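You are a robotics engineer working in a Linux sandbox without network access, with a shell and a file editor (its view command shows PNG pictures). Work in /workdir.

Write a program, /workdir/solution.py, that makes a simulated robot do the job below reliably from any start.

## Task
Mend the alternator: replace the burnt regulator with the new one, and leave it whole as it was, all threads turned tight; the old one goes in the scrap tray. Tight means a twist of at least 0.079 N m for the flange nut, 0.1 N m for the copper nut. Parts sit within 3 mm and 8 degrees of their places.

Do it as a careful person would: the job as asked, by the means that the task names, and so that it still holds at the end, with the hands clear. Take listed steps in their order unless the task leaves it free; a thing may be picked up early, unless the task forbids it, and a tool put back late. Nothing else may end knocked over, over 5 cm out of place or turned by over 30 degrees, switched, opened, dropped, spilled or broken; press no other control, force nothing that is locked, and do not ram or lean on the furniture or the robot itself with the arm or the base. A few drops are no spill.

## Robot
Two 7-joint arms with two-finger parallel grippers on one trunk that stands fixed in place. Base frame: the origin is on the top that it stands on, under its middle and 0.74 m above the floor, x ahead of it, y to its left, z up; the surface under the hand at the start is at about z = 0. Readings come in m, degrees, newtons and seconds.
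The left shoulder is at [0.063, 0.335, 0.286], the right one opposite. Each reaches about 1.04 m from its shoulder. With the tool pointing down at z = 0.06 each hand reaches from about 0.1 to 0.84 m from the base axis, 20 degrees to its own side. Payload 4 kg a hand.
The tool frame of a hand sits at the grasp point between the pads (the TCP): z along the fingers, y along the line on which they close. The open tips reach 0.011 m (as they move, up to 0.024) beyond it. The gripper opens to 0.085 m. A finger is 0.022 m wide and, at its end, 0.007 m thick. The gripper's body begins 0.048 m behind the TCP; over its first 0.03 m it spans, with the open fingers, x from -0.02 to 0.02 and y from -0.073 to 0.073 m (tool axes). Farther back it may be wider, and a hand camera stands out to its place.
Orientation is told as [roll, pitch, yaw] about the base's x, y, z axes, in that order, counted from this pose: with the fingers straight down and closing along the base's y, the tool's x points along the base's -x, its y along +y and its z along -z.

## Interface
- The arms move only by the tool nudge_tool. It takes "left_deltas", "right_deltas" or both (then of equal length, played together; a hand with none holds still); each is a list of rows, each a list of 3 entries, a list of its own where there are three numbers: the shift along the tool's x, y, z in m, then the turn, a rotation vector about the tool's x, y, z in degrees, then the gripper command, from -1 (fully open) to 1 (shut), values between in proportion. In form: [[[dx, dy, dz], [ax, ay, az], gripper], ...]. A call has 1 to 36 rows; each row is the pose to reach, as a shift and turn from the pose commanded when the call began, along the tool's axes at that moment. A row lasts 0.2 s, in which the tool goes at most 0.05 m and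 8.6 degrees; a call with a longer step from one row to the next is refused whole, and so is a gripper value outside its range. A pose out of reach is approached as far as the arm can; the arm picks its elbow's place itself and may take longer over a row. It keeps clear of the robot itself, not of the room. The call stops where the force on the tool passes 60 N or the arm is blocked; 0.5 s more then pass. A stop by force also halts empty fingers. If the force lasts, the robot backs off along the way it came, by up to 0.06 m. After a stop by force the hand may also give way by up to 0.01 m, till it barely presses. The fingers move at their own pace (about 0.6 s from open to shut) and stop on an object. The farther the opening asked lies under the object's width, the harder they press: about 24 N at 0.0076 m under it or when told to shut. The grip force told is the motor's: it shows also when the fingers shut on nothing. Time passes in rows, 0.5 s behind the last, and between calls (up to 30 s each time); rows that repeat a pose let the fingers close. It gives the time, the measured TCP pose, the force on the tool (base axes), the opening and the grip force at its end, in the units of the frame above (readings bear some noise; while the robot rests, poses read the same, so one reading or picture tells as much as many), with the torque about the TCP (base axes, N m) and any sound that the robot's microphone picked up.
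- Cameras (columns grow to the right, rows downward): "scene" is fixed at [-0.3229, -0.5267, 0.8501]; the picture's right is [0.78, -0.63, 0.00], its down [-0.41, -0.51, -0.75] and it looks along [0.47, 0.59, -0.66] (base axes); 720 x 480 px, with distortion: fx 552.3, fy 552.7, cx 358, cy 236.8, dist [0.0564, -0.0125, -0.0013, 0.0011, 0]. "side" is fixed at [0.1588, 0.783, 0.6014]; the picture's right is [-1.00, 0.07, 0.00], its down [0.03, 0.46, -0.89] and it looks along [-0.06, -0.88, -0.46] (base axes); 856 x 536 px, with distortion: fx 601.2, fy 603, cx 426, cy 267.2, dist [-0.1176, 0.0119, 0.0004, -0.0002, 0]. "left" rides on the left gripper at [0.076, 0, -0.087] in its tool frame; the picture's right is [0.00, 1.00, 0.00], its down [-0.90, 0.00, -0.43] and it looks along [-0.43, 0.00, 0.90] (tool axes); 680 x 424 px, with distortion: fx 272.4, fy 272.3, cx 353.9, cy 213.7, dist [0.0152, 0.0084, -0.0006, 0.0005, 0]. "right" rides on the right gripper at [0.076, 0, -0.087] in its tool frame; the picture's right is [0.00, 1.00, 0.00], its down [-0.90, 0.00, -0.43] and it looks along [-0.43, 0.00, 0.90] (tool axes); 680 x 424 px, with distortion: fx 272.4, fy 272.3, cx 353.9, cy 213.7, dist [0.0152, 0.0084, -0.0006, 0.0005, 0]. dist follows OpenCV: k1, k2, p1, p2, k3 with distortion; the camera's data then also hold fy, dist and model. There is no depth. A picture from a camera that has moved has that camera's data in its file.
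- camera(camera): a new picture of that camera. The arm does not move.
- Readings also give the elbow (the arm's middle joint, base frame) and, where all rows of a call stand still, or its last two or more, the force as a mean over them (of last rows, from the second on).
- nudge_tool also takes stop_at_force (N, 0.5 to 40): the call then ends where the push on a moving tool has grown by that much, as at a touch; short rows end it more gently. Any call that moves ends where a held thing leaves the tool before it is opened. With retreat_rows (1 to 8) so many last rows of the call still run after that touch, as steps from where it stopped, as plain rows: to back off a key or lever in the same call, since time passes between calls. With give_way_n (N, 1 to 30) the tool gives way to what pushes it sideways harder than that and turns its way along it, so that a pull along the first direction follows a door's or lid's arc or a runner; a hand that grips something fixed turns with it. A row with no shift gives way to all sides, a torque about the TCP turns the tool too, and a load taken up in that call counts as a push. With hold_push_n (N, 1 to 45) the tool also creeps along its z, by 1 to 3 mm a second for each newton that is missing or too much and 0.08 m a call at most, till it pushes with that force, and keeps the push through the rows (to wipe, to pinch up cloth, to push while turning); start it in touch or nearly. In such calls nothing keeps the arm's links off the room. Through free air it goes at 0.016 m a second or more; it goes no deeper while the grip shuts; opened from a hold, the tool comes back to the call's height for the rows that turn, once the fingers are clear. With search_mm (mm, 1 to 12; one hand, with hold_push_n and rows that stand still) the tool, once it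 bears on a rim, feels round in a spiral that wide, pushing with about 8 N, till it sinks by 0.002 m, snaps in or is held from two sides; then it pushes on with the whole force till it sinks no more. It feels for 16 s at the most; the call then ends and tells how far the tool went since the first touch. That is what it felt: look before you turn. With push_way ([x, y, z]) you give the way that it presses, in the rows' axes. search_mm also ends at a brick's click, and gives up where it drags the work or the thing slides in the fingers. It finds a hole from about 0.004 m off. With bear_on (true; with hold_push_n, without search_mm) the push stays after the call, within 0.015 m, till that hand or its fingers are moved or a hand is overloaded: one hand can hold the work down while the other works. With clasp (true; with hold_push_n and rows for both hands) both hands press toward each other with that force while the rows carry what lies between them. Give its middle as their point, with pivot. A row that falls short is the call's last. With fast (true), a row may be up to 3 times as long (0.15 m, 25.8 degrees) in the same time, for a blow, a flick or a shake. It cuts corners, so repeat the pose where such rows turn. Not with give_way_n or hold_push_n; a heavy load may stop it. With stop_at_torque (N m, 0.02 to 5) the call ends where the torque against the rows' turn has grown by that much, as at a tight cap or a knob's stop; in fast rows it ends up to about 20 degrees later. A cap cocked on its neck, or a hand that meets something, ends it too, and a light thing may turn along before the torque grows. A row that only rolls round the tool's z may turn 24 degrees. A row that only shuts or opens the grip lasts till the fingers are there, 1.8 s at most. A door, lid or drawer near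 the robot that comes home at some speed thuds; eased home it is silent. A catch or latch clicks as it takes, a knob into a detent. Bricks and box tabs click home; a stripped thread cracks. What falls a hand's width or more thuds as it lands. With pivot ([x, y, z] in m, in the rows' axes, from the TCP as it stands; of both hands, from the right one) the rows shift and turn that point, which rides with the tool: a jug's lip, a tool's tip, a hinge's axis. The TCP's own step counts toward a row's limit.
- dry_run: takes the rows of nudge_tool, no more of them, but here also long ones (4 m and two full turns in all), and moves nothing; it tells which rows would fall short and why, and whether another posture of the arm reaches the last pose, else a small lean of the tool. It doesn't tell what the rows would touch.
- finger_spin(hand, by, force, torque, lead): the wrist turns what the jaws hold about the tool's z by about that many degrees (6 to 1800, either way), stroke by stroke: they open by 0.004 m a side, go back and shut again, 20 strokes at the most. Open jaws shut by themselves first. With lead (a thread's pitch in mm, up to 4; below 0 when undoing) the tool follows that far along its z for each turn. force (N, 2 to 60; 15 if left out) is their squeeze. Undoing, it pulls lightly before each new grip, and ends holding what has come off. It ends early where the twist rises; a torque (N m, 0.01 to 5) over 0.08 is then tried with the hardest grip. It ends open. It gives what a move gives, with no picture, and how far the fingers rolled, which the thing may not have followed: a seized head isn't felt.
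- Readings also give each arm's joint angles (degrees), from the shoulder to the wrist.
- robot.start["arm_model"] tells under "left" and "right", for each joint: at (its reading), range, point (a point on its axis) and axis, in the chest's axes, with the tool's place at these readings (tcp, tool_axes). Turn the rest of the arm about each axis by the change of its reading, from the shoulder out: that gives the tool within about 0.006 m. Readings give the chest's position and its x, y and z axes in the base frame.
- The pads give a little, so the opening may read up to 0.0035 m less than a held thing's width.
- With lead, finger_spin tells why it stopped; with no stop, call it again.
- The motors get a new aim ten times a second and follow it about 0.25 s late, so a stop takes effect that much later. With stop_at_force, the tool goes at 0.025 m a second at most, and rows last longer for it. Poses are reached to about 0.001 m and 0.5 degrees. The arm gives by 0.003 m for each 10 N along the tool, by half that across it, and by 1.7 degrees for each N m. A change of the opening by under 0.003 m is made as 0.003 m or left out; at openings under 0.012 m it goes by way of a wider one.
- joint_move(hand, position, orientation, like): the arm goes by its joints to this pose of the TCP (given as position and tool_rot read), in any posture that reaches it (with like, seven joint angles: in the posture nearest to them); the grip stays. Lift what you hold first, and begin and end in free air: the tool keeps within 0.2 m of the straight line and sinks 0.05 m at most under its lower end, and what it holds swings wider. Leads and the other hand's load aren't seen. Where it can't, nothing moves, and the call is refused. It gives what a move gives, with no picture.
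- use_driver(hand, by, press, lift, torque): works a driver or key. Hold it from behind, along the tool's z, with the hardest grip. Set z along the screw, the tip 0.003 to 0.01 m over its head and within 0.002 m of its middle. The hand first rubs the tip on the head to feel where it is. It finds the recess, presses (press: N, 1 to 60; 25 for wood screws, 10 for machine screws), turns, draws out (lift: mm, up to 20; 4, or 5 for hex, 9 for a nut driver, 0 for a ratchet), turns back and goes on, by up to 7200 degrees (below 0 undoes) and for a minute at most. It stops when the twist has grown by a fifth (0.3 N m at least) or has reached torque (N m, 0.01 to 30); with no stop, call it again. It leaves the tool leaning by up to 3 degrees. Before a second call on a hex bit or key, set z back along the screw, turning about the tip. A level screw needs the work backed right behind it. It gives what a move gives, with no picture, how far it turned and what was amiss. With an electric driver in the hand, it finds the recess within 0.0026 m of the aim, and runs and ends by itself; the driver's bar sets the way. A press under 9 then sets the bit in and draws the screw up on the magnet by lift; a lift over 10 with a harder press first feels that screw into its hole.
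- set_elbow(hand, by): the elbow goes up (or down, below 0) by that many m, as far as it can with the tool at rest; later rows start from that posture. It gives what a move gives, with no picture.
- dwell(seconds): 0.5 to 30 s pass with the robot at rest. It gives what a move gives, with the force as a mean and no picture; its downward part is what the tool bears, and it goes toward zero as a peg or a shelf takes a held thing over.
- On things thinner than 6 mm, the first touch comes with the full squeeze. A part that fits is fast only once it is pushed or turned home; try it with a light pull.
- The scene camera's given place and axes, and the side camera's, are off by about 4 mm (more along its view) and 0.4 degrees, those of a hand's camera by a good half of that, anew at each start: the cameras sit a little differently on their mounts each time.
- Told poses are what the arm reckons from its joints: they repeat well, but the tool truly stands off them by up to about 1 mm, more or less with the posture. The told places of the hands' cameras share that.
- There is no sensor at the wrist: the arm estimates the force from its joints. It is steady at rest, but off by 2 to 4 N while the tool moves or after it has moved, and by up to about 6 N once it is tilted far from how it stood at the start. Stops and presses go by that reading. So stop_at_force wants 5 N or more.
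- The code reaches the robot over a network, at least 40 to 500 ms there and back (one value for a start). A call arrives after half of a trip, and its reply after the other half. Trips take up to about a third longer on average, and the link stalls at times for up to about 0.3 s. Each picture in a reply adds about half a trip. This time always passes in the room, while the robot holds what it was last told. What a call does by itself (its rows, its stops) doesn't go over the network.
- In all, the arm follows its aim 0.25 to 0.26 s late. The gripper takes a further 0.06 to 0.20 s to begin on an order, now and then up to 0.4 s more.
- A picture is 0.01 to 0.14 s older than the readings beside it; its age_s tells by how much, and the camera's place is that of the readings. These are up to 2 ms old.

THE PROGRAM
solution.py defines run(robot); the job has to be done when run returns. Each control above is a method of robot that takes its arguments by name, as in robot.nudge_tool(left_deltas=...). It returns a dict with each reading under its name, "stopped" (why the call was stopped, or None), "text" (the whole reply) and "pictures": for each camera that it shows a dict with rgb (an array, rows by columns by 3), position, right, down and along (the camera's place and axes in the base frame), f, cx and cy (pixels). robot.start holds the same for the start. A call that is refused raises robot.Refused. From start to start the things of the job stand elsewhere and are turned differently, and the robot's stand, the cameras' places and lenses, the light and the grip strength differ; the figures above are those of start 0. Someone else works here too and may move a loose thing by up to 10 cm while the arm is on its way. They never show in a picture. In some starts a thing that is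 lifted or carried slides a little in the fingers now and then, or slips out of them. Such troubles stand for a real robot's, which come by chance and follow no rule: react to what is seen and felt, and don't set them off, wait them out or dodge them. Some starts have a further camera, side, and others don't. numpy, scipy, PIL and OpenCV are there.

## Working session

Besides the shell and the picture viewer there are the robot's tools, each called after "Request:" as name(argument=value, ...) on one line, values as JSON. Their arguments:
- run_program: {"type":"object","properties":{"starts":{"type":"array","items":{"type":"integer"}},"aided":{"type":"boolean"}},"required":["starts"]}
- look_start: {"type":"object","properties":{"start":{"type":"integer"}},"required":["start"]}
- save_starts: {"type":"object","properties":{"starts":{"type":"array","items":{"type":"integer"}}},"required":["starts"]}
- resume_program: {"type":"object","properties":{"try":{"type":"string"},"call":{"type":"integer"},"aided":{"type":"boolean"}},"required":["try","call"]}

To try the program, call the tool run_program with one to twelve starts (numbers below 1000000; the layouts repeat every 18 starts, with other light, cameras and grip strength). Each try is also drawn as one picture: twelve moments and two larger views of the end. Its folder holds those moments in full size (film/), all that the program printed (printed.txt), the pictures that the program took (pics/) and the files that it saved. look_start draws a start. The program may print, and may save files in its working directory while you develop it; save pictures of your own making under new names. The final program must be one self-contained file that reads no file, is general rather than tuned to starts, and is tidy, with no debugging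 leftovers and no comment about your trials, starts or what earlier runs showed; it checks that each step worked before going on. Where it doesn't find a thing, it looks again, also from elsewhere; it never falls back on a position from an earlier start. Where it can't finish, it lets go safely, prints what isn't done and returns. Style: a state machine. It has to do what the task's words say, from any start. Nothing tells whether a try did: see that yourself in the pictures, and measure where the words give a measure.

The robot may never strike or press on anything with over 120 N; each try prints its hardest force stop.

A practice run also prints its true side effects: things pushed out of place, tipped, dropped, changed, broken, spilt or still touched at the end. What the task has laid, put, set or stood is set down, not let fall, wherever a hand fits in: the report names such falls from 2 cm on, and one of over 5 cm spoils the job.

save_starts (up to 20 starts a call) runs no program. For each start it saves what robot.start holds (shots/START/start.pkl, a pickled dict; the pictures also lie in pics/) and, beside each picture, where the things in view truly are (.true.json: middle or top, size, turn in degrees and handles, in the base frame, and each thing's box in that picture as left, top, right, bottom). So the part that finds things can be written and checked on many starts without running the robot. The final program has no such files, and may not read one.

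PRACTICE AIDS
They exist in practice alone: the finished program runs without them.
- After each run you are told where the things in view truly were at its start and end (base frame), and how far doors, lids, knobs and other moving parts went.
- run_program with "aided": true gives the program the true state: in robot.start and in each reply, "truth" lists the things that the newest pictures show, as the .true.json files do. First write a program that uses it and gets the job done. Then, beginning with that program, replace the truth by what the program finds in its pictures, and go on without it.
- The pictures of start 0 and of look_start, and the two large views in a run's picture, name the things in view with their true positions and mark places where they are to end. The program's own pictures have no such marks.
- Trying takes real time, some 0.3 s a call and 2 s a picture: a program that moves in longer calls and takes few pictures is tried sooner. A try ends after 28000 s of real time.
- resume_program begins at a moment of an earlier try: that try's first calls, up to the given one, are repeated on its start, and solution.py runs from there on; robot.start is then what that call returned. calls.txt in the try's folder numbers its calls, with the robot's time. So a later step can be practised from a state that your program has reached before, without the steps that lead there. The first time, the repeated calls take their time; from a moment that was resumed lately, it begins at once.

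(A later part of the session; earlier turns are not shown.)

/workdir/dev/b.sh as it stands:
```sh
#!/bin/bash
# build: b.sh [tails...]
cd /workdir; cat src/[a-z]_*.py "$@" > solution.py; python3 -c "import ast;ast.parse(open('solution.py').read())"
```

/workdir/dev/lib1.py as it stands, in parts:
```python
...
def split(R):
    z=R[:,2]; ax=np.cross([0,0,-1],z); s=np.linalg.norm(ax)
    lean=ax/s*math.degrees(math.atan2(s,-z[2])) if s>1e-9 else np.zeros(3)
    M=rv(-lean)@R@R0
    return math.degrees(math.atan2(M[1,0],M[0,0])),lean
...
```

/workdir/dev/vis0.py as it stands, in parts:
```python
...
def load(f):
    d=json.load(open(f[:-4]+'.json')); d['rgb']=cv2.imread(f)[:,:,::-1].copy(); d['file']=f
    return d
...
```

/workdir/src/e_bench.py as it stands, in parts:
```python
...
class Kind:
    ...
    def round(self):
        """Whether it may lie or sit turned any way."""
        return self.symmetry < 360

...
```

```bash
cd /workdir; sed -n 341,680p src/f_job.py; cp -r src bak/src_032; dev/b.sh; wc solution.py
```

```text
        part.pose, part.place = pose, Place.SEAT if kind.pitch or self.sits(pose) else Place.LOOSE
        return True

    def search_rounds(self):
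        """Poses from which to look for the lost part: about where it was, from high up, then all over."""
        last = at_height(self.part.pose, 0)
        near = [last @ frame(*spot) for spot in [(0, 0), *circle(0, 0, 100, 4)]]
        yield [self.bench.lookout(self.left, spot, 220) for spot in near]
        yield MORE_VIEWS + SURVEY_VIEWS
        spots = sorted(SWEEP, key=lambda spot: apart(spot, last))
        for first in range(0, len(spots), 4):
            yield [self.bench.lookout(self.left, spot, 150, (60, -60, 0)) for spot in spots[first:first + 4]]

    def likely_places(self, pictures):
        """Where the pictures show something like the lost part; what is new on the table comes first."""
        part, bench, likely = self.part, self.bench, []
        top = COVER_TOP if self.cover.place is Place.SEAT else HUB_TOP
        grounds = [(picture, bench.ground(part, picture.eye, top)) for picture in pictures]
        matches = [(score + 0.2 * bench.was_bare(pose) - apart(pose, part.pose) / 2000, pose)
                   for (picture, places), kind in itertools.product(grounds, part.rests)
                   for score, pose in scan(picture, kind, places) if part.missed(kind, pose) < 2]
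        for _, pose in sorted(matches, key=lambda match: -match[0]):
            if all(apart(pose, other) > 10 for other in likely):
                likely.append(pose)
        return likely[:6]

    def likely_rests(self, pictures, guess, slack):
        """Score, kind and pose for each way the part may lie, the best first. A side shows faintly."""
        part, ways = self.part, []
        for kind in part.rests:
            score, pose = rate_in_all(pictures, kind, guess, slack)
            on_side, misses = bool(kind.tilt) and not kind.round, part.missed(kind, pose)
            if misses < 2:
                ways.append((score + 0.2 * (on_side - misses), kind, pose))
        return sorted(ways, key=lambda way: -way[0])

    def recognise(self, guess):
        """Looks closely, from up to three sides, whether the lost part lies here, and how."""
        part, bench, pictures, ways = self.part, self.bench, [], []
        slack = (2.5, 2.5, 0, 0, 0, 60) if guess[2, 3] != HUB_TOP else (3, 3, 5, 6, 6, 60)
        arm = self.use(self.right if bench.lookout(self.left, guess, part.look_height) is None else self.left)
        for wrists in ((0, 40, -40), (120, 80), (-120, -80)):
            if picture := self.view_if_possible(bench.lookout(arm, guess, part.look_height, wrists)):
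                pictures.append(picture)
                ways = self.likely_rests(pictures, guess, slack)
                if not ways or not 0.7 <= ways[0][0] <= max([1.1] + [way[0] for way in ways[1:]]) + 0.25:
                    break
        if not ways:
            return False
        score, kind, pose = ways[0]
        if score < (0.75 if bench.was_bare(pose) else 1.15) or not bench.vacant(part, pose[None, :3, 3]):
            return False
        part.kind, part.pose, part.place = kind, pose, Place.LOOSE
        if part is self.burnt and bench.in_tray(part) and self.way_to_take() is None:
            part.place = Place.TRAY
        return True

    # ------------------------------------------------------------------------ handling

    def seat(self, part):
        return self.bench.alternator @ part.seat

    def clear_height(self):
        """The hand's height at which what it holds is clear of the studs."""
        return (self.seat(self.part) @ self.grip)[2, 3] + self.part.kind.travel

    def errand(self):
        """What is to be done with the part in the hand."""
        if self.part is self.burnt:
            return State.SCRAP if self.arm is self.left else State.PUT_ASIDE
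        if not self.grasp.serves or self.arm is self.right:
            return State.PUT_ASIDE
        if self.part.kind.tilt:
            return State.TURN_OVER
        return State.PUT_ASIDE if self.burnt.on_top else State.FIT

    def travel(self, goal, jaws=None):
        """Goes to a pose by a clear way, with what the hand holds."""
        arm = self.arm
        if goal is None:
            raise NoWay("the arm cannot get there")
        load = [apply(inverse(self.grip), self.part.kind.skin)] if self.laden else []
        arm.jaws = arm.jaws if jaws is None else jaws
        arm.unwind_wrist()
        for again in (False, True):
            if again or arm.twisted:
                self.untwist(arm.wrist_at(goal), load)
            there = self.move(goal, load)
            if there and not arm.twisted:
                break
        if not there:
            raise NoWay("there is no clear way for the arm")
        if self.laden:
            self.check_hold()

    def move(self, goal, load):
        """Goes to the goal if there is a clear way, and tells whether there is."""
        poses = self.bench.way(self.arm, goal, load)
        if poses and not self.arm.play(poses):
            raise Trouble(f"the arm has not got there ({self.arm.stopped})")
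        return bool(poses)

    def untwist(self, wrist, load):
        """Gives the arm an easy posture, high above the things."""
        arm, hub = self.arm, frame(270, -30 * self.arm.sign, 400)
        if not self.move(arm.with_wrist(hub, arm.wrist), load):
            arm.rise(hub[2, 3] - arm.aim[2, 3])
        if arm.pose[2, 3] > 340:
            arm.untwist(arm.with_wrist(hub, wrist))

    def withdraw(self):
        self.travel(self.arm.with_wrist(frame(300, 520 * self.arm.sign, 420), -35 * self.arm.sign), WIDE)

    def use(self, arm):
        """Lets this arm do the work, with the other out of its way."""
        if arm is not self.arm:
            self.withdraw()
            self.arm = arm
        return arm

    @property
    def laden(self):
        return self.part is not None and self.part.place is Place.HAND

    def holds(self):
        return self.arm.jaws == SHUT and self.arm.opening > self.grasp.width - 3

    def check_hold(self):
        if not self.holds():
            raise Trouble("it has slipped out of the fingers")

    def merit(self, arm, pose, grasp, obstacles):
        """How good it is to hold a part so at this pose; below zero it cannot be done."""
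        hand = pose @ grasp.pose
        room = self.bench.room(arm, hand, grasp.opening, obstacles)
        return -1 if room < 1.5 else 4 + min(room, 12) - abs(arm.wrist_at(hand)) / 50

    def good_grasps(self, arm, grasps, pose):
        """Those of the grasps with which the part can be taken at this pose, the best first."""
        part, bench = self.part, self.bench
        obstacles = bench.obstacles(but=part, alternator=not part.on_top)
        astray = inverse(self.seat(part)) @ pose
        if part.on_top and (apart(astray, frame()) > 5 or not part.kind.round and angle_of(astray) > 10):
            obstacles += bench.superstructure()
        round_seat = bench.landmarks(alternator=False)

        def worth(grasp):
            here = self.merit(arm, pose, grasp, obstacles)
            if here < 0 or not grasp.serves or arm is self.right:
                return here
            if part.kind.round or part.kind.tilt:
                return 20 + here
            there = self.merit(arm, self.seat(part), grasp, round_seat)
            return 20 + here + 2 * there if there >= 0 else -1

        worths = {grasp: worth(grasp) for grasp in grasps}
        return sorted((grasp for grasp in grasps if worths[grasp] >= 0), key=worths.get, reverse=True)

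    def way_to_take(self):
        """With which arm and grasp the loose part can be taken up, or None. Untried grasps come first."""
        part, again = self.part, None
        cramped = [[grasp.cramped(lean, aside) for grasp in part.kind.grasps
                    for lean, aside in itertools.product({-ahead, ahead}, {-across, across})]
                   for across in (0, 10) for ahead in (0, 15, 30, 45)]
        for grasps, arm in itertools.product((part.kind.grasps, *cramped), (self.left, self.right)):
            for grasp in self.good_grasps(arm, grasps, part.pose):
                if not any(kind is part.kind and grasp.resembles(other) for kind, other in part.tried):
                    return arm, grasp
                again = again or (arm, grasp)
        return again

    def leaning_release(self):
        """How the hand stands over the table when it lets the tipped part tumble upright."""
        kind, lean = self.part.kind, lean_of(frame(yaw=-yaw_of(self.grip)) @ self.grip)[1]
        hand = motion(turn=(0, max(lean - kind.tilt, -kind.lean), 0))
        lowest = min(apply(hand @ inverse(self.grip), kind.shape.outline)[:, 2].min(),
                     apply(hand, hand_skin(round(self.arm.opening)))[:, 2].min() - 2)
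        return Grasp(raised(hand, -lowest), self.grasp.width, self.grasp.width + 24, serves=False)

    def turning_spot(self, release):
        arm = self.left
        for pose in itertools.islice(self.bench.turning_spots(arm, self.part, release), 150):
            way = arm.righting(pose @ release.pose)[::-1]
            if arm.can_follow(arm.lines([arm.aim, at_height(arm.aim, 200), *way, pose @ release.pose])):
                return pose
        raise Trouble("there is no room to turn it over")

    def parking(self, part, grasp):
        """A pose on the table at which the part can be set down and taken up again."""
        obstacles = self.bench.obstacles(but=part)
        again = grasp if grasp.serves else part.kind.grasps[0]
        near = part.pose if part is self.new else self.seat(part)
        for least in (12, 6):
            for poses in self.bench.spots(self.left, part, near):
                merits = [min(self.merit(arm, pose, one, obstacles)
                              for arm, one in {(self.arm, grasp), (self.left, again)}) for pose in poses]
                if max(merits) >= least:
                    return poses[np.argmax(merits)]
        raise Trouble("there is no room for it on the table")

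    def take(self, pose):
        """Comes down on the part at this pose and shuts the fingers on it."""
        arm, part, grasp = self.arm, self.part, self.grasp
        if grasp is None:
            raise Trouble("the hand cannot get at it")
        hand = pose @ grasp.pose
        self.travel(raised(hand, 30), grasp.opening)
        part.tried.append((part.kind, grasp))
        if not arm.feel(hand, step=5):
            if arm.pose[2, 3] > hand[2, 3] + 4:
                raise Trouble("the fingers have met something")
            arm.go(raised(arm.pose, 1.5), touching=True)
        arm.set_jaws(SHUT)
        if part.kind.pitch:
            self.find_flats()
        if abs(arm.opening - grasp.width) > 2:
            raise Trouble("the fingers have not taken it")
        part.misses, part.tried = [], []
        x, _, z = (inverse(hand) @ arm.pose)[:3, 3]
        self.grip = grasp.pose @ frame(x, 0, z)

    def lift(self):
        """Lifts the part in the fingers clear of what it is on."""
        arm, part, start = self.arm, self.part, self.arm.aim
        height = max(self.clear_height(), start[2, 3] + 5) if part.on_top else start[2, 3] + 20
        part.place, part.rise = Place.HAND, None
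        lifted = arm.feel(at_height(start, height), step=5, force=15)
        self.check_hold()
        if not lifted:
            arm.feel(start)
            self.let_go()
            raise Trouble("it does not come off")

    def set_down(self, pose, place):
        arm, part = self.arm, self.part
        hand = pose @ self.grip
        self.travel(raised(hand, 35))
        arm.feel(raised(hand, -1), step=5, force=7)
        self.check_hold()
        if arm.pose[2, 3] > hand[2, 3] + 10:
            raise Trouble("something is in the way of setting it down")
        held = arm.pose @ inverse(self.grip)
        part.pose, part.place = frame(*held[:2, 3], pose[2, 3], yaw_of(held)), place
        self.let_go()
        seen = sight(arm.look(), part.kind, part.pose, (2, 2, 0, 0, 0, 4), least=part.kind.least_score)
        if seen is None:
            raise Trouble("it does not lie where it was set down")
        part.pose = seen

    def let_go(self):
        arm = self.arm
        arm.set_jaws(max(self.grasp.opening if self.grasp else WIDE, arm.jaws))
        arm.rise(HOVER, step=15)

    # ------------------------------------------------------------------------ nuts

    def nut_pose(self):
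        return raised(self.seat(self.part), self.part.rise or 0)

    def regrip_nut(self, turn):
        place = (self.nut_pose() @ self.grasp.pose)[:3, 3]
        if not self.arm.regrip(turn, self.grasp.opening, frame(*place, yaw_of(self.arm.aim))):
            raise Trouble(f"the wrist has been stopped ({self.arm.stopped})")
        self.check_hold()

    def feel_stud(self):
        """Mends the alternator's place by where the jaws are drawn when they hold a nut on its stud."""
        across, middle = self.arm.pose[:2, 1], self.bench.alternator[:2, 3]
        self.felt.append((across, across @ (self.arm.pose[:2, 3] - self.seat(self.part)[:2, 3] + middle)))
        ways, places = map(np.array, zip(*self.felt))
        middle += np.linalg.solve(ways.T @ ways + 0.5 * np.eye(2), ways.T @ (places - ways @ middle))

    def find_flats(self):
        """Regrips until the jaws lie on two flats."""
        arm, grasp = self.arm, self.grasp
        turn = math.copysign(17, -arm.wrist_at(arm.aim))
        for _ in range(6):
            if arm.opening < grasp.width + 0.55:
                return
            if arm.opening > 1.16 * grasp.width + 0.6:
                arm.set_jaws(grasp.opening)
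                arm.go(raised(arm.aim, 1.5), touching=True)
                arm.set_jaws(SHUT)
            else:
                arm.regrip(turn, grasp.opening)
        raise Trouble("the jaws do not find its flats")

    def stroke(self, turn):
        part = self.part
        rise = min((part.rise or 0) + part.kind.pitch * turn / 360, part.kind.thread + 0.7)
        if not self.arm.roll(turn, rise - (part.rise or 0)):
            raise Trouble(f"the turn has been stopped ({self.arm.stopped})")
        part.rise = rise

    def turn_till_jaws_part(self):
        """Turns on until the nut's corners force the jaws apart, which takes more than the twist asked."""
        flats = self.arm.opening
        for _ in range(24):
            self.arm.roll(-5)
            flats = min(flats, self.arm.opening)
            if self.arm.opening > flats + 0.65:
                return
        raise Trouble("it does not get tight")

    def comes_free(self):
        """Tries with a light pull whether the nut is off its thread."""
        arm, before = self.arm, self.arm.aim
        height = arm.pose[2, 3]
        arm.go(raised(before, 3), touching=True)
        if arm.pose[2, 3] > height + 1.6:
            return True
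        arm.go(before, touching=True)
        return False

    def unscrew(self):
        arm, part, nut = self.arm, self.part, self.nut_pose()
        self.grasp = min((grasp for grasp in part.kind.grasps if grasp.serves),
                         key=lambda grasp: abs(arm.wrist_at(nut @ grasp.pose) + STROKE / 2))
        self.take(nut)
        self.grip = self.grasp.pose
        for _ in range(16):
            self.stroke(STROKE)
            if part.rise > part.kind.thread - 1.2 * part.kind.pitch and self.comes_free():
                return
            self.feel_stud()
            self.regrip_nut(-STROKE)
            self.feel_stud()
        raise Trouble("it does not come off its thread")


def run(robot):
    Job(robot).run()
 1866  9711 85279 solution.py
```

Request:
run_program(starts=[131,132,133,134,135,136,137,138,139,140,141,142])

```text
start 131: the program ran to its end; ended at 1002 s after 371 calls; force stops 0; side effects: none; picture: runs/033_start131/film.png
truly, at the start (base frame, m): new regulator middle [0.068, -0.133, 0.012], turned -111.0 degrees; slip ring guard middle [0.198, 0.02, 0.146], turned -90.0 degrees; alternator cover middle [0.2, 0.02, 0.153], turned -90.0 degrees; insulating bush middle [0.235, 0.05, 0.167], turned -90.0 degrees; flange nut middle [0.174, 0.06, 0.165], turned -90.0 degrees; flange nut middle [0.174, -0.02, 0.165], turned -90.0 degrees; copper nut middle [0.235, 0.05, 0.177], turned -90.0 degrees; burnt regulator middle [0.167, 0.02, 0.146], turned -90.0 degrees; scrap top [0.22, -0.194, 0.004], turned -73.0 degrees; alternator leaflet middle [0.47, 0.062, 0.133], turned -99.0 degrees; scrap tray middle [0.22, -0.194, 0.015], turned -73.0 degrees; bearing cap middle [0.435, -0.31, 0.01], turned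 -92.0 degrees
truly, at the end (base frame, m): new regulator middle [0.168, 0.02, 0.146], turned -90.0 degrees; alternator cover middle [0.2, 0.02, 0.153], turned -90.0 degrees; insulating bush middle [0.235, 0.05, 0.167], turned -88.0 degrees; flange nut middle [0.174, 0.06, 0.165], turned 164.0 degrees; flange nut middle [0.174, -0.02, 0.165], turned 156.0 degrees; copper nut middle [0.235, 0.05, 0.177], turned 103.0 degrees; burnt regulator middle [0.22, -0.194, 0.016], turned -163.0 degrees; scrap top [0.22, -0.194, 0.004], turned -73.0 degrees; clear lid middle [0.24, -0.545, 0.032], turned -90.0 degrees; camshaft middle [0.268, 0.695, 0.041], turned 0.0 degrees; grey relay middle [0.105, -0.55, 0.026], turned -90.0 degrees; black relay middle [0.105, -0.61, 0.026], turned -90.0 degrees; camshaft rest middle [0.323, 0.695, 0.02], turned 0.0 degrees
The alternator is mended.

start 132: the program ran to its end; ended at 1012 s after 400 calls; force stops 0; side effects: none; picture: runs/033_start132/film.png
truly, at the start (base frame, m): new regulator middle [0.085, -0.112, 0.012], turned -59.0 degrees; alternator cover middle [0.2, 0.02, 0.153], turned -90.0 degrees; insulating bush middle [0.235, 0.05, 0.167], turned -90.0 degrees; flange nut middle [0.174, 0.06, 0.165], turned -90.0 degrees; flange nut middle [0.174, -0.02, 0.165], turned -90.0 degrees; copper nut middle [0.235, 0.05, 0.177], turned -90.0 degrees; burnt regulator middle [0.167, 0.02, 0.146], turned -90.0 degrees; scrap top [0.23, -0.198, 0.004], turned -89.0 degrees; alternator leaflet middle [0.452, 0.077, 0.133], turned -99.0 degrees; scrap tray middle [0.23, -0.198, 0.015], turned -89.0 degrees
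truly, at the end (base frame, m): new regulator middle [0.167, 0.02, 0.146], turned -90.0 degrees; slip ring guard middle [0.199, 0.02, 0.146], turned -90.0 degrees; alternator cover middle [0.201, 0.019, 0.153], turned -90.0 degrees; insulating bush middle [0.235, 0.05, 0.167], turned 13.0 degrees; flange nut middle [0.174, 0.06, 0.165], turned 168.0 degrees; flange nut middle [0.174, -0.02, 0.165], turned 161.0 degrees; copper nut middle [0.235, 0.05, 0.177], turned 108.0 degrees; burnt regulator middle [0.231, -0.19, 0.016], turned -177.0 degrees; scrap top [0.23, -0.198, 0.004], turned -89.0 degrees; clear lid middle [0.24, -0.545, 0.032], turned -90.0 degrees; camshaft middle [0.268, 0.695, 0.041], turned 0.0 degrees; grey relay middle [0.105, -0.55, 0.026], turned -90.0 degrees; black relay middle [0.105, -0.61, 0.026], turned -90.0 degrees; camshaft rest middle [0.323, 0.695, 0.02], turned 0.0 degrees
insulating bush: the fingers have not taken it
The alternator is mended.

start 133: the program ran to its end; ended at 1041 s after 368 calls; force stops 0; side effects: none; picture: runs/033_start133/film.png
truly, at the start (base frame, m): new regulator middle [0.034, -0.196, 0.012], turned -38.0 degrees; alternator cover middle [0.2, 0.12, 0.153], turned -90.0 degrees; insulating bush middle [0.235, 0.15, 0.167], turned -90.0 degrees; flange nut middle [0.174, 0.16, 0.165], turned -90.0 degrees; flange nut middle [0.174, 0.08, 0.165], turned -90.0 degrees; copper nut middle [0.235, 0.15, 0.177], turned -90.0 degrees; burnt regulator middle [0.167, 0.12, 0.146], turned -90.0 degrees; scrap top [0.197, -0.115, 0.004], turned -116.0 degrees; alternator leaflet middle [0.443, 0.087, 0.133], turned -97.0 degrees
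truly, at the end (base frame, m): new regulator middle [0.167, 0.12, 0.146], turned -89.0 degrees; alternator cover middle [0.201, 0.12, 0.153], turned -90.0 degrees; insulating bush middle [0.234, 0.15, 0.167], turned -91.0 degrees; flange nut middle [0.174, 0.16, 0.165], turned 116.0 degrees; flange nut middle [0.174, 0.08, 0.165], turned 164.0 degrees; copper nut middle [0.235, 0.15, 0.177], turned 118.0 degrees; burnt regulator middle [0.195, -0.114, 0.016], turned -150.0 degrees; scrap top [0.197, -0.115, 0.004], turned -116.0 degrees; clear lid middle [0.24, -0.445, 0.032], turned -90.0 degrees; fuse board leaflet middle [0.474, -0.7, 0.133], turned -90.0 degrees; black relay middle [0.105, -0.51, 0.026], turned -90.0 degrees; grey relay middle [0.105, -0.45, 0.026], turned -90.0 degrees
The alternator is mended.

start 134: the program ran to its end; ended at 1053 s after 377 calls; force stops 0; side effects: none; picture: runs/033_start134/film.png
truly, at the start (base frame, m): new regulator middle [0.141, -0.024, 0.012], turned 104.0 degrees; alternator cover middle [0.2, 0.12, 0.153], turned -90.0 degrees; insulating bush middle [0.235, 0.15, 0.167], turned -90.0 degrees; flange nut middle [0.174, 0.16, 0.165], turned -90.0 degrees; flange nut middle [0.174, 0.08, 0.165], turned -90.0 degrees; copper nut middle [0.235, 0.15, 0.177], turned -90.0 degrees; burnt regulator middle [0.167, 0.12, 0.146], turned -90.0 degrees; scrap top [0.277, -0.13, 0.004], turned -77.0 degrees; alternator leaflet middle [0.49, 0.134, 0.133], turned -90.0 degrees
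truly, at the end (base frame, m): new regulator middle [0.167, 0.12, 0.146], turned -90.0 degrees; slip ring guard middle [0.198, 0.12, 0.146], turned -90.0 degrees; alternator cover middle [0.2, 0.12, 0.153], turned -90.0 degrees; insulating bush middle [0.235, 0.15, 0.167], turned -106.0 degrees; flange nut middle [0.174, 0.16, 0.165], turned 123.0 degrees; flange nut middle [0.174, 0.08, 0.165], turned 172.0 degrees; copper nut middle [0.235, 0.15, 0.177], turned 125.0 degrees; burnt regulator middle [0.272, -0.124, 0.016], turned -165.0 degrees; scrap top [0.277, -0.13, 0.004], turned -77.0 degrees; clear lid middle [0.24, -0.445, 0.032], turned -90.0 degrees; fuse board leaflet middle [0.474, -0.7, 0.133], turned -90.0 degrees; black relay middle [0.105, -0.51, 0.026], turned -90.0 degrees; grey relay middle [0.105, -0.45, 0.026], turned -90.0 degrees
The alternator is mended.

start 135: the program ran to its end; ended at 1042 s after 370 calls; force stops 0; side effects: none; picture: runs/033_start135/film.png
truly, at the start (base frame, m): new regulator middle [0.002, -0.124, 0.012], turned -96.0 degrees; slip ring guard middle [0.148, 0.07, 0.146], turned -90.0 degrees; alternator cover middle [0.15, 0.07, 0.153], turned -90.0 degrees; insulating bush middle [0.185, 0.1, 0.167], turned -90.0 degrees; flange nut middle [0.124, 0.11, 0.165], turned -90.0 degrees; flange nut middle [0.124, 0.03, 0.165], turned -90.0 degrees; copper nut middle [0.185, 0.1, 0.177], turned -90.0 degrees; burnt regulator middle [0.117, 0.07, 0.146], turned -90.0 degrees; scrap top [0.142, -0.147, 0.004], turned -73.0 degrees; alternator leaflet middle [0.383, 0.103, 0.133], turned -100.0 degrees; bearing cap middle [0.385, -0.26, 0.01], turned -92.0 degrees; scrap tray middle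 [0.142, -0.147, 0.015], turned -73.0 degrees
truly, at the end (base frame, m): new regulator middle [0.117, 0.07, 0.146], turned -90.0 degrees; slip ring guard middle [0.149, 0.071, 0.146], turned -87.0 degrees; alternator cover middle [0.151, 0.07, 0.153], turned -90.0 degrees; insulating bush middle [0.185, 0.099, 0.167], turned -90.0 degrees; flange nut middle [0.124, 0.11, 0.165], turned 160.0 degrees; flange nut middle [0.124, 0.03, 0.165], turned 154.0 degrees; copper nut middle [0.185, 0.1, 0.177], turned 164.0 degrees; burnt regulator middle [0.137, -0.136, 0.016], turned -162.0 degrees; scrap top [0.142, -0.147, 0.004], turned -73.0 degrees; clear lid middle [0.19, -0.495, 0.032], turned -90.0 degrees; fuse board leaflet middle [0.424, -0.75, 0.133], turned -90.0 degrees; camshaft middle [0.218, 0.745, 0.041], turned 0.0 degrees
The alternator is mended.

start 136: the program ran to its end; ended at 1045 s after 377 calls; force stops 0; side effects: none; picture: runs/033_start136/film.png
truly, at the start (base frame, m): new regulator middle [0.063, -0.105, 0.012], turned 20.0 degrees; alternator cover middle [0.2, 0.12, 0.153], turned -90.0 degrees; insulating bush middle [0.235, 0.15, 0.167], turned -90.0 degrees; flange nut middle [0.174, 0.16, 0.165], turned -90.0 degrees; flange nut middle [0.174, 0.08, 0.165], turned -90.0 degrees; copper nut middle [0.235, 0.15, 0.177], turned -90.0 degrees; burnt regulator middle [0.167, 0.12, 0.146], turned -90.0 degrees; scrap top [0.219, -0.135, 0.004], turned -96.0 degrees; alternator leaflet middle [0.436, 0.085, 0.133], turned -83.0 degrees; bearing cap middle [0.435, -0.21, 0.01], turned -92.0 degrees
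truly, at the end (base frame, m): new regulator middle [0.167, 0.12, 0.146], turned -90.0 degrees; alternator cover middle [0.201, 0.12, 0.153], turned -90.0 degrees; insulating bush middle [0.235, 0.15, 0.167], turned -90.0 degrees; flange nut middle [0.174, 0.16, 0.165], turned 124.0 degrees; flange nut middle [0.174, 0.08, 0.165], turned 174.0 degrees; copper nut middle [0.235, 0.15, 0.177], turned 128.0 degrees; burnt regulator middle [0.218, -0.132, 0.016], turned 176.0 degrees; scrap top [0.219, -0.135, 0.004], turned -96.0 degrees; clear lid middle [0.24, -0.445, 0.032], turned -90.0 degrees; fuse board leaflet middle [0.474, -0.7, 0.133], turned -90.0 degrees; black relay middle [0.105, -0.51, 0.026], turned -90.0 degrees; grey relay middle [0.105, -0.45, 0.026], turned -90.0 degrees
The alternator is mended.

start 137: the program ran to its end; ended at 1019 s after 382 calls; force stops 0; side effects: none; picture: runs/033_start137/film.png
truly, at the start (base frame, m): new regulator middle [0.056, -0.185, 0.012], turned 74.0 degrees; slip ring guard middle [0.198, 0.12, 0.146], turned -90.0 degrees; alternator cover middle [0.2, 0.12, 0.153], turned -90.0 degrees; insulating bush middle [0.235, 0.15, 0.167], turned -90.0 degrees; flange nut middle [0.174, 0.16, 0.165], turned -90.0 degrees; flange nut middle [0.174, 0.08, 0.165], turned -90.0 degrees; copper nut middle [0.235, 0.15, 0.177], turned -90.0 degrees; burnt regulator middle [0.167, 0.12, 0.146], turned -90.0 degrees; scrap top [0.186, -0.11, 0.004], turned -90.0 degrees; alternator leaflet middle [0.459, 0.135, 0.133], turned -82.0 degrees; bearing cap middle [0.435, -0.21, 0.01], turned -92.0 degrees
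truly, at the end (base frame, m): new regulator middle [0.167, 0.12, 0.146], turned -90.0 degrees; slip ring guard middle [0.197, 0.12, 0.146], turned -90.0 degrees; alternator cover middle [0.201, 0.12, 0.153], turned -90.0 degrees; insulating bush middle [0.235, 0.15, 0.167], turned -91.0 degrees; flange nut middle [0.174, 0.16, 0.165], turned 125.0 degrees; flange nut middle [0.174, 0.08, 0.165], turned 174.0 degrees; copper nut middle [0.235, 0.15, 0.177], turned 127.0 degrees; burnt regulator middle [0.185, -0.105, 0.016], turned -180.0 degrees; scrap top [0.186, -0.11, 0.004], turned -90.0 degrees; clear lid middle [0.24, -0.445, 0.032], turned -90.0 degrees; fuse board leaflet middle [0.474, -0.7, 0.133], turned -90.0 degrees; black relay middle [0.105, -0.51, 0.026], turned -90.0 degrees; grey relay middle [0.105, -0.45, 0.026], turned -90.0 degrees
The alternator is mended.

start 138: the program ran to its end; ended at 999 s after 450 calls; force stops 0; side effects: none; picture: runs/033_start138/film.png
truly, at the start (base frame, m): new regulator middle [0.044, -0.183, 0.012], turned 3.0 degrees; slip ring guard middle [0.198, 0.02, 0.146], turned -90.0 degrees; alternator cover middle [0.2, 0.02, 0.153], turned -90.0 degrees; insulating bush middle [0.235, 0.05, 0.167], turned -90.0 degrees; flange nut middle [0.174, 0.06, 0.165], turned -90.0 degrees; flange nut middle [0.174, -0.02, 0.165], turned -90.0 degrees; copper nut middle [0.235, 0.05, 0.177], turned -90.0 degrees; burnt regulator middle [0.167, 0.02, 0.146], turned -90.0 degrees; scrap top [0.193, -0.181, 0.004], turned -93.0 degrees; alternator leaflet middle [0.418, -0.021, 0.133], turned -92.0 degrees; scrap tray middle [0.193, -0.181, 0.015], turned -93.0 degrees
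truly, at the end (base frame, m): new regulator middle [0.168, 0.02, 0.146], turned -90.0 degrees; alternator cover middle [0.2, 0.021, 0.153], turned -90.0 degrees; insulating bush middle [0.235, 0.051, 0.167], turned -89.0 degrees; flange nut middle [0.174, 0.06, 0.165], turned 174.0 degrees; flange nut middle [0.174, -0.02, 0.165], turned 167.0 degrees; copper nut middle [0.235, 0.05, 0.177], turned 115.0 degrees; burnt regulator middle [0.194, -0.177, 0.016], turned 180.0 degrees; scrap top [0.193, -0.181, 0.004], turned -93.0 degrees; clear lid middle [0.24, -0.545, 0.032], turned -90.0 degrees; camshaft middle [0.268, 0.695, 0.041], turned 0.0 degrees; grey relay middle [0.105, -0.55, 0.026], turned -90.0 degrees; black relay middle [0.105, -0.61, 0.026], turned -90.0 degrees; camshaft rest middle [0.323, 0.695, 0.02], turned 0.0 degrees
The alternator is mended.

start 139: the program ran to its end; ended at 1848 s after 702 calls; force stops 0; side effects: none; picture: runs/033_start139/film.png
truly, at the start (base frame, m): new regulator middle [0.11, -0.121, 0.012], turned -138.0 degrees; slip ring guard middle [0.198, 0.07, 0.146], turned -90.0 degrees; alternator cover middle [0.2, 0.07, 0.153], turned -90.0 degrees; insulating bush middle [0.235, 0.1, 0.167], turned -90.0 degrees; flange nut middle [0.174, 0.11, 0.165], turned -90.0 degrees; flange nut middle [0.174, 0.03, 0.165], turned -90.0 degrees; copper nut middle [0.235, 0.1, 0.177], turned -90.0 degrees; burnt regulator middle [0.167, 0.07, 0.146], turned -90.0 degrees; scrap top [0.289, -0.16, 0.004], turned -92.0 degrees; alternator leaflet middle [0.491, 0.019, 0.133], turned -86.0 degrees; scrap tray middle [0.289, -0.16, 0.015], turned -92.0 degrees; bearing cap middle [0.435, -0.26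, 0.01], turned -92.0 degrees
truly, at the end (base frame, m): new regulator middle [0.167, 0.07, 0.146], turned -90.0 degrees; slip ring guard middle [0.197, 0.069, 0.146], turned -91.0 degrees; alternator cover middle [0.2, 0.069, 0.153], turned -90.0 degrees; insulating bush middle [0.235, 0.099, 0.167], turned -83.0 degrees; flange nut middle [0.174, 0.11, 0.165], turned 178.0 degrees; flange nut middle [0.174, 0.03, 0.165], turned 170.0 degrees; copper nut middle [0.235, 0.1, 0.177], turned 120.0 degrees; burnt regulator middle [0.285, -0.16, 0.016], turned 179.0 degrees; scrap top [0.289, -0.16, 0.004], turned -92.0 degrees; clear lid middle [0.24, -0.495, 0.032], turned -90.0 degrees; grey relay middle [0.105, -0.5, 0.026], turned -90.0 degrees; black relay middle [0.105, -0.56, 0.026], turned -90.0 degrees; fuse board leaflet middle [0.474, -0.75, 0.133], turned -90.0 degrees
slip ring guard: the arm has not got there (stopped in row 8 (left hand): the held thing left the tool; the commanded pose is now the measured one)
slip ring guard: no hand can get at it
slip ring guard: the arm has not got there (None)
slip ring guard: the arm has not got there (None)
slip ring guard: the arm has not got there (None)
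slip ring guard: no hand can get at it
slip ring guard: the arm has not got there (stopped in row 36 (left hand): the arm was blocked (arm near the other arm); the commanded pose is now the measured one)
The alternator is mended.

start 140: the program ran to its end; ended at 945 s after 370 calls; force stops 0; side effects: none; picture: runs/033_start140/film.png
truly, at the start (base frame, m): new regulator middle [0.101, -0.202, 0.012], turned -121.0 degrees; alternator cover middle [0.15, 0.12, 0.153], turned -90.0 degrees; insulating bush middle [0.185, 0.15, 0.167], turned -90.0 degrees; flange nut middle [0.124, 0.16, 0.165], turned -90.0 degrees; flange nut middle [0.124, 0.08, 0.165], turned -90.0 degrees; copper nut middle [0.185, 0.15, 0.177], turned -90.0 degrees; burnt regulator middle [0.117, 0.12, 0.146], turned -90.0 degrees; scrap top [0.189, -0.06, 0.004], turned -4.0 degrees; alternator leaflet middle [0.46, 0.119, 0.133], turned -85.0 degrees; bearing cap middle [0.385, -0.21, 0.01], turned -92.0 degrees
truly, at the end (base frame, m): new regulator middle [0.118, 0.12, 0.146], turned -90.0 degrees; slip ring guard middle [0.149, 0.12, 0.146], turned -89.0 degrees; alternator cover middle [0.151, 0.119, 0.153], turned -90.0 degrees; insulating bush middle [0.185, 0.15, 0.167], turned -83.0 degrees; flange nut middle [0.124, 0.16, 0.165], turned 161.0 degrees; flange nut middle [0.124, 0.08, 0.165], turned 153.0 degrees; copper nut middle [0.185, 0.15, 0.177], turned 106.0 degrees; burnt regulator middle [0.187, -0.057, 0.016], turned -168.0 degrees; scrap top [0.189, -0.06, 0.004], turned -4.0 degrees; fuse board leaflet middle [0.424, -0.7, 0.133], turned -90.0 degrees; clear lid middle [0.19, -0.445, 0.032], turned -90.0 degrees
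The alternator is mended.

start 141: the program ran to its end; ended at 1174 s after 388 calls; force stops 0; side effects: none; picture: runs/033_start141/film.png
truly, at the start (base frame, m): new regulator middle [0.084, -0.097, 0.012], turned -74.0 degrees; alternator cover middle [0.2, 0.12, 0.153], turned -90.0 degrees; insulating bush middle [0.235, 0.15, 0.167], turned -90.0 degrees; flange nut middle [0.174, 0.16, 0.165], turned -90.0 degrees; flange nut middle [0.174, 0.08, 0.165], turned -90.0 degrees; copper nut middle [0.235, 0.15, 0.177], turned -90.0 degrees; burnt regulator middle [0.167, 0.12, 0.146], turned -90.0 degrees; scrap top [0.234, -0.102, 0.004], turned -125.0 degrees; alternator leaflet middle [0.453, 0.245, 0.133], turned -88.0 degrees; bearing cap middle [0.435, -0.21, 0.01], turned -92.0 degrees
truly, at the end (base frame, m): new regulator middle [0.167, 0.12, 0.146], turned -90.0 degrees; alternator cover middle [0.201, 0.12, 0.153], turned -90.0 degrees; insulating bush middle [0.235, 0.149, 0.167], turned -106.0 degrees; flange nut middle [0.174, 0.16, 0.165], turned 117.0 degrees; flange nut middle [0.174, 0.08, 0.165], turned 164.0 degrees; copper nut middle [0.235, 0.15, 0.177], turned 118.0 degrees; burnt regulator middle [0.233, -0.1, 0.016], turned -159.0 degrees; scrap top [0.234, -0.102, 0.004], turned -125.0 degrees; clear lid middle [0.24, -0.445, 0.032], turned -90.0 degrees; fuse board leaflet middle [0.474, -0.7, 0.133], turned -90.0 degrees; black relay middle [0.105, -0.51, 0.026], turned -90.0 degrees; grey relay middle [0.105, -0.45, 0.026], turned -90.0 degrees
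The alternator is mended.

start 142: the program ran to its end; ended at 1050 s after 386 calls; force stops 0; side effects: none; picture: runs/033_start142/film.png
truly, at the start (base frame, m): new regulator middle [0.252, 0.059, 0.012], turned 74.0 degrees; slip ring guard middle [0.148, 0.07, 0.146], turned -90.0 degrees; alternator cover middle [0.15, 0.07, 0.153], turned -90.0 degrees; insulating bush middle [0.185, 0.1, 0.167], turned -90.0 degrees; flange nut middle [0.124, 0.11, 0.165], turned -90.0 degrees; flange nut middle [0.124, 0.03, 0.165], turned -90.0 degrees; copper nut middle [0.185, 0.1, 0.177], turned -90.0 degrees; burnt regulator middle [0.117, 0.07, 0.146], turned -90.0 degrees; scrap top [0.206, -0.132, 0.004], turned -105.0 degrees; alternator leaflet middle [0.439, 0.004, 0.133], turned -88.0 degrees; scrap tray middle [0.206, -0.132, 0.015], turned -105.0 degrees; bearing cap middle [0.385, -0.26, 0.01], turned -92.0 degrees
truly, at the end (base frame, m): new regulator middle [0.117, 0.071, 0.146], turned -90.0 degrees; slip ring guard middle [0.149, 0.07, 0.146], turned -89.0 degrees; alternator cover middle [0.151, 0.07, 0.153], turned -90.0 degrees; insulating bush middle [0.185, 0.1, 0.167], turned -90.0 degrees; flange nut middle [0.124, 0.11, 0.165], turned 164.0 degrees; flange nut middle [0.124, 0.03, 0.165], turned 156.0 degrees; copper nut middle [0.185, 0.1, 0.177], turned 167.0 degrees; burnt regulator middle [0.202, -0.131, 0.016], turned -133.0 degrees; scrap top [0.206, -0.132, 0.004], turned -105.0 degrees; clear lid middle [0.19, -0.495, 0.032], turned -90.0 degrees; fuse board leaflet middle [0.424, -0.75, 0.133], turned -90.0 degrees
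The alternator is mended.
```

View /workdir/runs/033_start139/film.png

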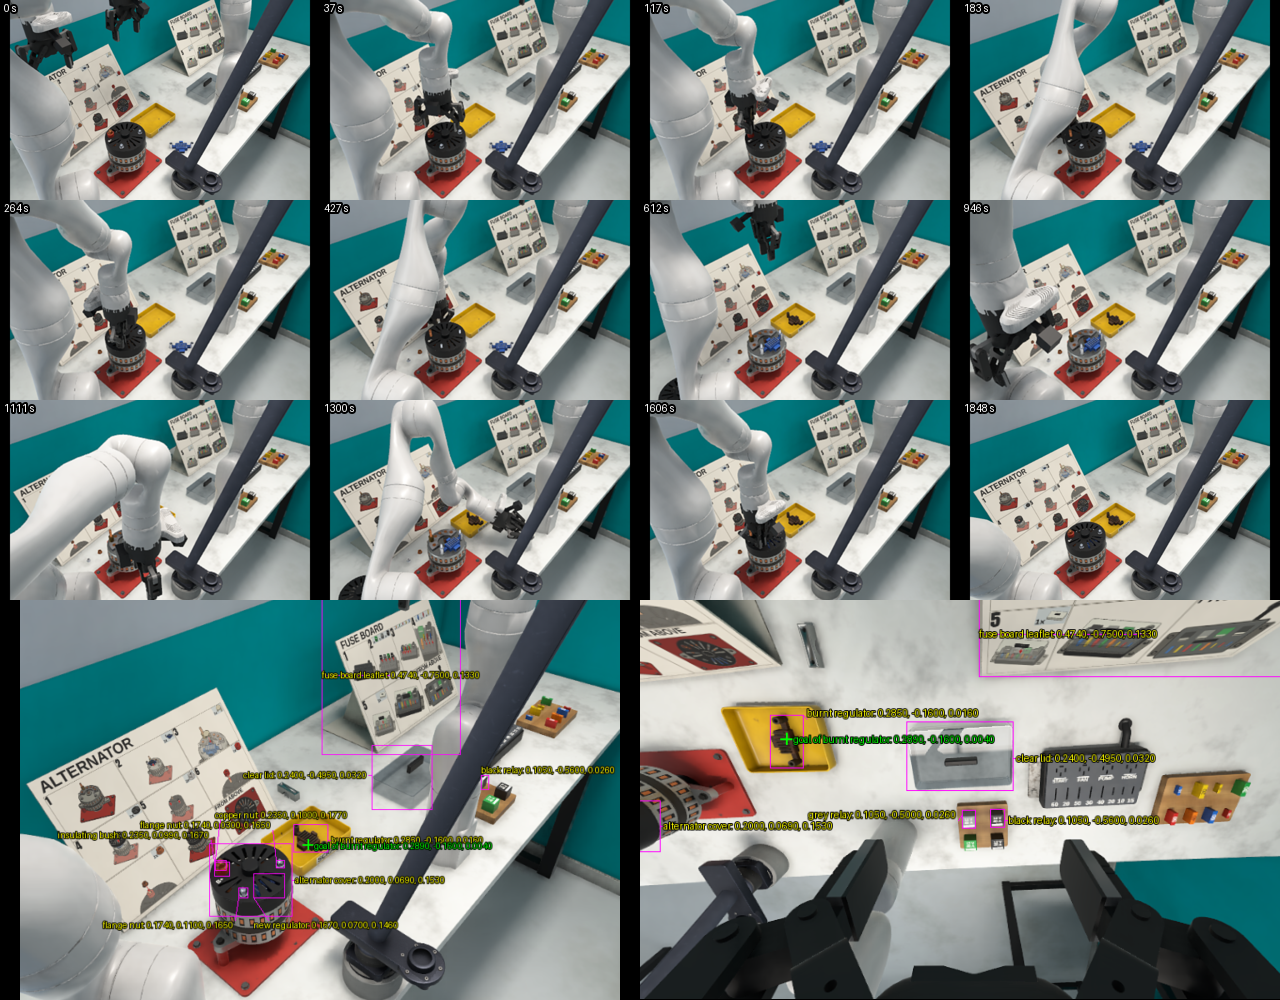

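```bash
cd /workdir; cp solution.py bak/solution_033.py; ls runs/033_start139; ls runs/033_start139/pics | wc -l; head -c 600 runs/033_start139/calls.txt; grep -n -i "stopp\|left the\|joint_move\|refus" runs/033_start139/calls.txt | head -30
```

```text
calls.txt
film
film.png
pics
printed.txt
solution.py
244
1 0.1 s dry_run
2 6.7 s nudge_tool
3 6.8 s dry_run
4 10.7 s nudge_tool
5 10.9 s camera
6 11.3 s dry_run
7 14.8 s nudge_tool
8 15.0 s camera
9 15.3 s dry_run
10 17.8 s nudge_tool
11 17.9 s camera
12 18.2 s dry_run
13 21.5 s nudge_tool
14 21.6 s camera
15 24.5 s dry_run
16 27.0 s nudge_tool
17 27.2 s camera
18 27.4 s dry_run
19 32.2 s nudge_tool
20 32.3 s camera
21 32.6 s dry_run
22 37.1 s nudge_tool
23 37.3 s camera
24 37.6 s dry_run
25 42.1 s nudge_tool
26 42.2 s camera
27 50.9 s dry_run
28 53.1 s nudge_tool
29 55.4 s nudge_tool
30 56.7 s nudge_tool
31 60.8 s nudge_tool
32 66.7 s nudge_tool
33245:245 612.1 s joint_move
279:279 715.8 s joint_move
310:310 810.1 s joint_move
342:342 909.7 s joint_move
393:393 1071.7 s joint_move
```

```bash
cd /workdir; sed -n 215,500p runs/033_start139/calls.txt | grep -v dry_run | awk '{printf "%s:%d:%s ", $1,$2,substr($4,1,3)}'; echo; ls runs/033_start139/pics | grep png | tr '\n' ' '; cat dev/h.py | head -60
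```

```text
215:539:nud 216:539:cam 218:541:nud 219:541:cam 221:544:nud 222:544:cam 224:547:nud 225:547:cam 227:550:nud 228:550:cam 230:583:nud 231:583:cam 232:585:nud 233:586:nud 235:588:nud 236:588:cam 238:594:nud 239:594:cam 241:602:nud 242:603:nud 243:603:cam 244:605:nud 245:612:joi 247:616:nud 248:616:cam 250:619:nud 251:619:cam 253:657:nud 254:657:cam 256:663:nud 258:672:nud 259:673:nud 260:674:nud 261:675:nud 263:684:nud 264:686:nud 266:692:nud 267:692:cam 269:695:nud 270:696:cam 272:704:nud 273:704:cam 275:708:nud 276:708:cam 278:713:nud 279:715:joi 281:721:nud 282:721:cam 284:755:nud 285:755:cam 287:761:nud 289:770:nud 290:771:nud 291:772:nud 292:773:nud 294:782:nud 295:783:nud 297:788:nud 298:788:cam 300:792:nud 301:792:cam 303:800:nud 304:800:cam 306:803:nud 307:804:cam 309:808:nud 310:810:joi 312:815:nud 313:815:cam 315:849:nud 316:849:cam 318:855:nud 320:865:nud 321:866:nud 322:867:nud 323:869:nud 325:877:nud 326:878:nud 328:884:nud 329:884:cam 331:889:nud 332:889:cam 334:897:nud 335:899:nud 336:899:cam 338:903:nud 339:903:cam 341:907:nud 342:909:joi 344:915:nud 345:915:cam 347:949:nud 348:949:cam 349:950:nud 350:952:nud 352:954:nud 353:954:cam 355:957:nud 356:957:cam 358:959:nud 359:960:cam 361:967:nud 362:967:cam 364:970:nud 365:970:cam 367:1004:nud 368:1004:cam 370:1010:nud 372:1019:nud 373:1020:nud 374:1022:nud 376:1030:nud 378:1035:nud 379:1035:cam 381:1039:nud 382:1039:cam 384:1045:nud 385:1045:cam 389:1053:nud 390:1060:nud 391:1061:cam 392:1062:nud 393:1071:joi 395:1077:nud 396:1077:cam 398:1110:nud 399:1111:cam 401:1114:nud 402:1114:cam 404:1120:nud 405:1120:cam 407:1126:nud 408:1127:cam 410:1130:nud 411:1130:cam 413:1134:nud 414:1134:cam 416:1141:nud 417:1141:cam 419:1148:nud 420:1148:cam 422:1151:nud 423:1152:cam 425:1159:nud 426:1159:cam 428:1164:nud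 429:1164:cam 431:1168:nud 432:1168:cam 434:1171:nud 435:1171:cam 437:1175:nud 438:1175:cam 440:1178:nud 441:1178:cam 443:1181:nud 444:1181:cam 446:1185:nud 447:1185:cam 449:1188:nud 450:1188:cam 452:1192:nud 453:1192:cam 455:1225:nud 456:1226:cam 458:1228:nud 459:1229:cam 461:1232:nud 462:1232:cam 464:1235:nud 465:1235:cam 467:1241:nud 468:1241:cam 470:1248:nud 471:1248:cam 473:1252:nud 474:1253:cam 476:1255:nud 477:1255:cam 479:1257:nud 480:1259:nud 481:1260:nud 482:1262:nud 484:1268:nud 485:1271:nud 486:1272:nud 487:1274:nud 488:1274:cam 490:1277:nud 491:1277:cam 493:1279:nud 494:1281:nud 495:1282:nud 496:1284:nud 499:1290:nud 500:1292:set 
000_left.png 000_right.png 000_scene.png 000_side.png 006_left.png 010_left.png 013_left.png 017_left.png 021_left.png 025_left.png 028_left.png 032_left.png 073_left.png 080_left.png 093_left.png 131_left.png 137_left.png 172_left.png 179_left.png 191_left.png 202_left.png 211_left.png 217_left.png 220_left.png 229_left.png 235_left.png 238_left.png 251_left.png 254_left.png 257_left.png 260_left.png 263_left.png 266_left.png 270_left.png 275_left.png 278_left.png 282_left.png 288_left.png 291_left.png 295_left.png 309_left.png 312_left.png 315_left.png 318_left.png 325_left.png 328_left.png 342_left.png 345_left.png 348_left.png 352_left.png 358_left.png 362_left.png 375_left.png 378_left.png 383_left.png 386_left.png 392_left.png 396_left.png 401_left.png 404_left.png 407_left.png 410_left.png 413_left.png 417_left.png 428_left.png 431_left.png 434_left.png 441_left.png 446_left.png 450_left.png 453_left.png 456_left.png 459_left.png 462_left.png 465_left.png 468_left.png 471_left.png 474_left.png 477_left.png 480_left.png 483_left.png 487_left.png 490_left.png 493_left.png 496_left.png 499_left.png 502_left.png 505_left.png 508_left.png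 511_left.png 514_left.png 518_left.png 521_left.png 524_left.png 527_left.png 530_left.png 541_left.png 544_left.png 566_left.png 569_left.png 572_left.png 575_left.png 578_left.png 581_left.png 585_left.png 594_left.png 599_left.png 604_left.png 610_left.png 613_left.png 621_left.png 627_left.png 630_left.png 639_left.png 668_left.png 676_left.png 706_left.png 714_left.png 720_left.png 723_left.png 731_left.png 760_left.png import json,glob,os,sys,time
for f in sorted(glob.glob('/workdir/src/[a-z]_*.py')): exec(compile(open(f).read(),f,'exec'))
np.set_printoptions(precision=2,suppress=True,linewidth=160)
class FakeArm:
    def __init__(s): s.mount_error=np.eye(4)
def rd(f):
    d=json.load(open(f[:-4]+'.json')); d['rgb']=cv2.imread(f)[:,:,::-1].copy(); return d
def pic(f,arm,hand,opening):
    arm.pose=hand; arm.opening=opening
    if not hasattr(arm,'mount'): arm.mount=inverse(hand)@camera_pose(rd(f))
    p=Picture(rd(f),arm); p.file=f; return p
def handpose(p,rpy): return motion(1000*np.array(p),Rotation.from_euler('xyz',rpy,degrees=True).as_rotvec(degrees=True))@frame(yaw=180)
def oldpics(run,arm):
    import re
    L=[l for l in open(run+'/log.txt') if ' p=[' in l]; fs=sorted(glob.glob(run+'/pics/*_left.png'))[1:]
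    out=[]
    for l,f in zip(L,fs):
        m=re.search(r'p=(\[.*?\]).*rot=(\[.*?\]).* w=(\S+)',l); out.append(pic(f,arm,handpose(eval(m[1]),eval(m[2])),1000*float(m[3])))
    return out
def bgr(p,g=0.8): return (np.clip(p.tone*0.8,0,1)**g*255).astype(np.uint8)[...,::-1].copy()
def overlay(p,shape,pose,half=60,sc=4,txt='',size=None):
    P,uv,n=shown_edges(p,shape,pose,p.clear()); c=np.round(p.project(apply(pose,[np.mean(shape.outline,0)]))[0])
    M=np.array([[sc,0,sc*(half-c[0])],[0,sc,sc*(half-c[1])]],float)
    im=cv2.warpAffine(bgr(p),M,(int(2*half*sc),)*2,flags=cv2.INTER_CUBIC)
    for u in uv@M[:,:2].T+M[:,2]: cv2.circle(im,(int(round(u[0])),int(round(u[1]))),1 if sc>2 else 0,(0,255,0),-1)
    cv2.putText(im,txt,(3,12),0,.4,(0,255,255)); return im
def grid(ims,cols,out='tmp/a.png'):
    h=max(i.shape[0] for i in ims); w=max(i.shape[1] for i in ims); M=np.zeros(((len(ims)+cols-1)//cols*h,cols*w,3),np.uint8)
    for k,i in enumerate(ims): M[k//cols*h:k//cols*h+i.shape[0],k%cols*w:k%cols*w+i.shape[1]]=i
    cv2.imwrite(out,M)
def tpose(t):
    c=1000*np.array(t.get('centre',t.get('top'))); dx={'new regulator':6.4,'burnt regulator':6.4,'slip ring guard':2.5}.get(t['name'],0)
    return frame(c[0],c[1],1000*t.get('foot_top_z',[0])[0],t['yaw']+90)@frame(dx)
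def err(a,b,m=360): return np.r_[(a-b)[:3,3],(yaw_of(a)-yaw_of(b)+m/2)%m-m/2].round(1)
import pickle
RESTS={'copper nut':COPPER_NUT_RESTS,'flange nut':FLANGE_NUT_RESTS,'insulating bush':BUSH_RESTS,'alternator cover':(COVER,),'slip ring guard':GUARD_RESTS,'burnt regulator':BURNT_RESTS,'new regulator':NEW_RESTS}
KIND={n:r[0] for n,r in RESTS.items()}
def labelled(run,pred=lambda d:True):
    D=pickle.load(open(run+'/pics.pkl','rb')); fs=sorted(f for f in glob.glob(run+'/pics/*.png') if not os.path.basename(f).startswith('000'))
    assert len(fs)==len(D),(run,len(fs),len(D))
    M={}
    for side in {d['side'] for d in D}:
        ms=[inverse(d['hand'])@camera_pose(json.load(open(f[:-4]+'.json'))) for d,f in zip(D,fs) if d['side']==side and d['place']!='HAND']
        v=np.median([np.r_[m[:3,3],turn_of(inverse(ms[0])@m)] for m in ms],0); M[side]=motion(v[:3],turn_of(ms[0]@motion(turn=v[3:])))
    for d,f in zip(D,fs):
        d['file']=f; d['run']=run; d['mount']=M[d['side']]; d['hand']=camera_pose(json.load(open(f[:-4]+'.json')))@inverse(d['mount'])
        if d['part'] and d['place']!='UNKNOWN' and pred(d):
            d['exp']=d['hand']@inverse(d['grip']) if d['place']=='HAND' else d['alt']@d['seat'] if d['place']=='SEAT' else d['pose']
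            ts=[t for t in d['truth'] or [] if t['name']==d['part']]
            d['t']=min(ts,key=lambda t:np.linalg.norm(1000*np.array(t['centre'])-d['exp'][:3,3])) if ts else None
            d['true']=tpose(d['t']) if ts else None
            yield d
def dpic(d):
    a=FakeArm(); a.mount_error=d['error']; a.mount=d['mount']; return pic(d['file'],a,d['hand'],d['opening'])
```

```bash
cd /workdir; python3 - <<'E'
import cv2,numpy as np,glob,json
fs=[f for f in sorted(glob.glob('runs/033_start139/pics/*_left.png')) if 229<=int(f.split('/')[-1][:3])<=345]
ims=[]
for f in fs[:24]:
    im=cv2.resize(cv2.imread(f),(340,212),interpolation=cv2.INTER_AREA); d=json.load(open(f[:-4]+'.json'))
    cv2.putText(im,f.split('/')[-1][:3]+' '+str((1000*np.array(d['position'])).round().astype(int)),(3,12),0,.45,(0,255,255)); ims.append(im)
while len(ims)%4: ims.append(ims[0]*0)
cv2.imwrite('tmp/a.png',np.vstack([np.hstack(ims[k:k+4]) for k in range(0,len(ims),4)]))
E
```

```text
(no output)
```

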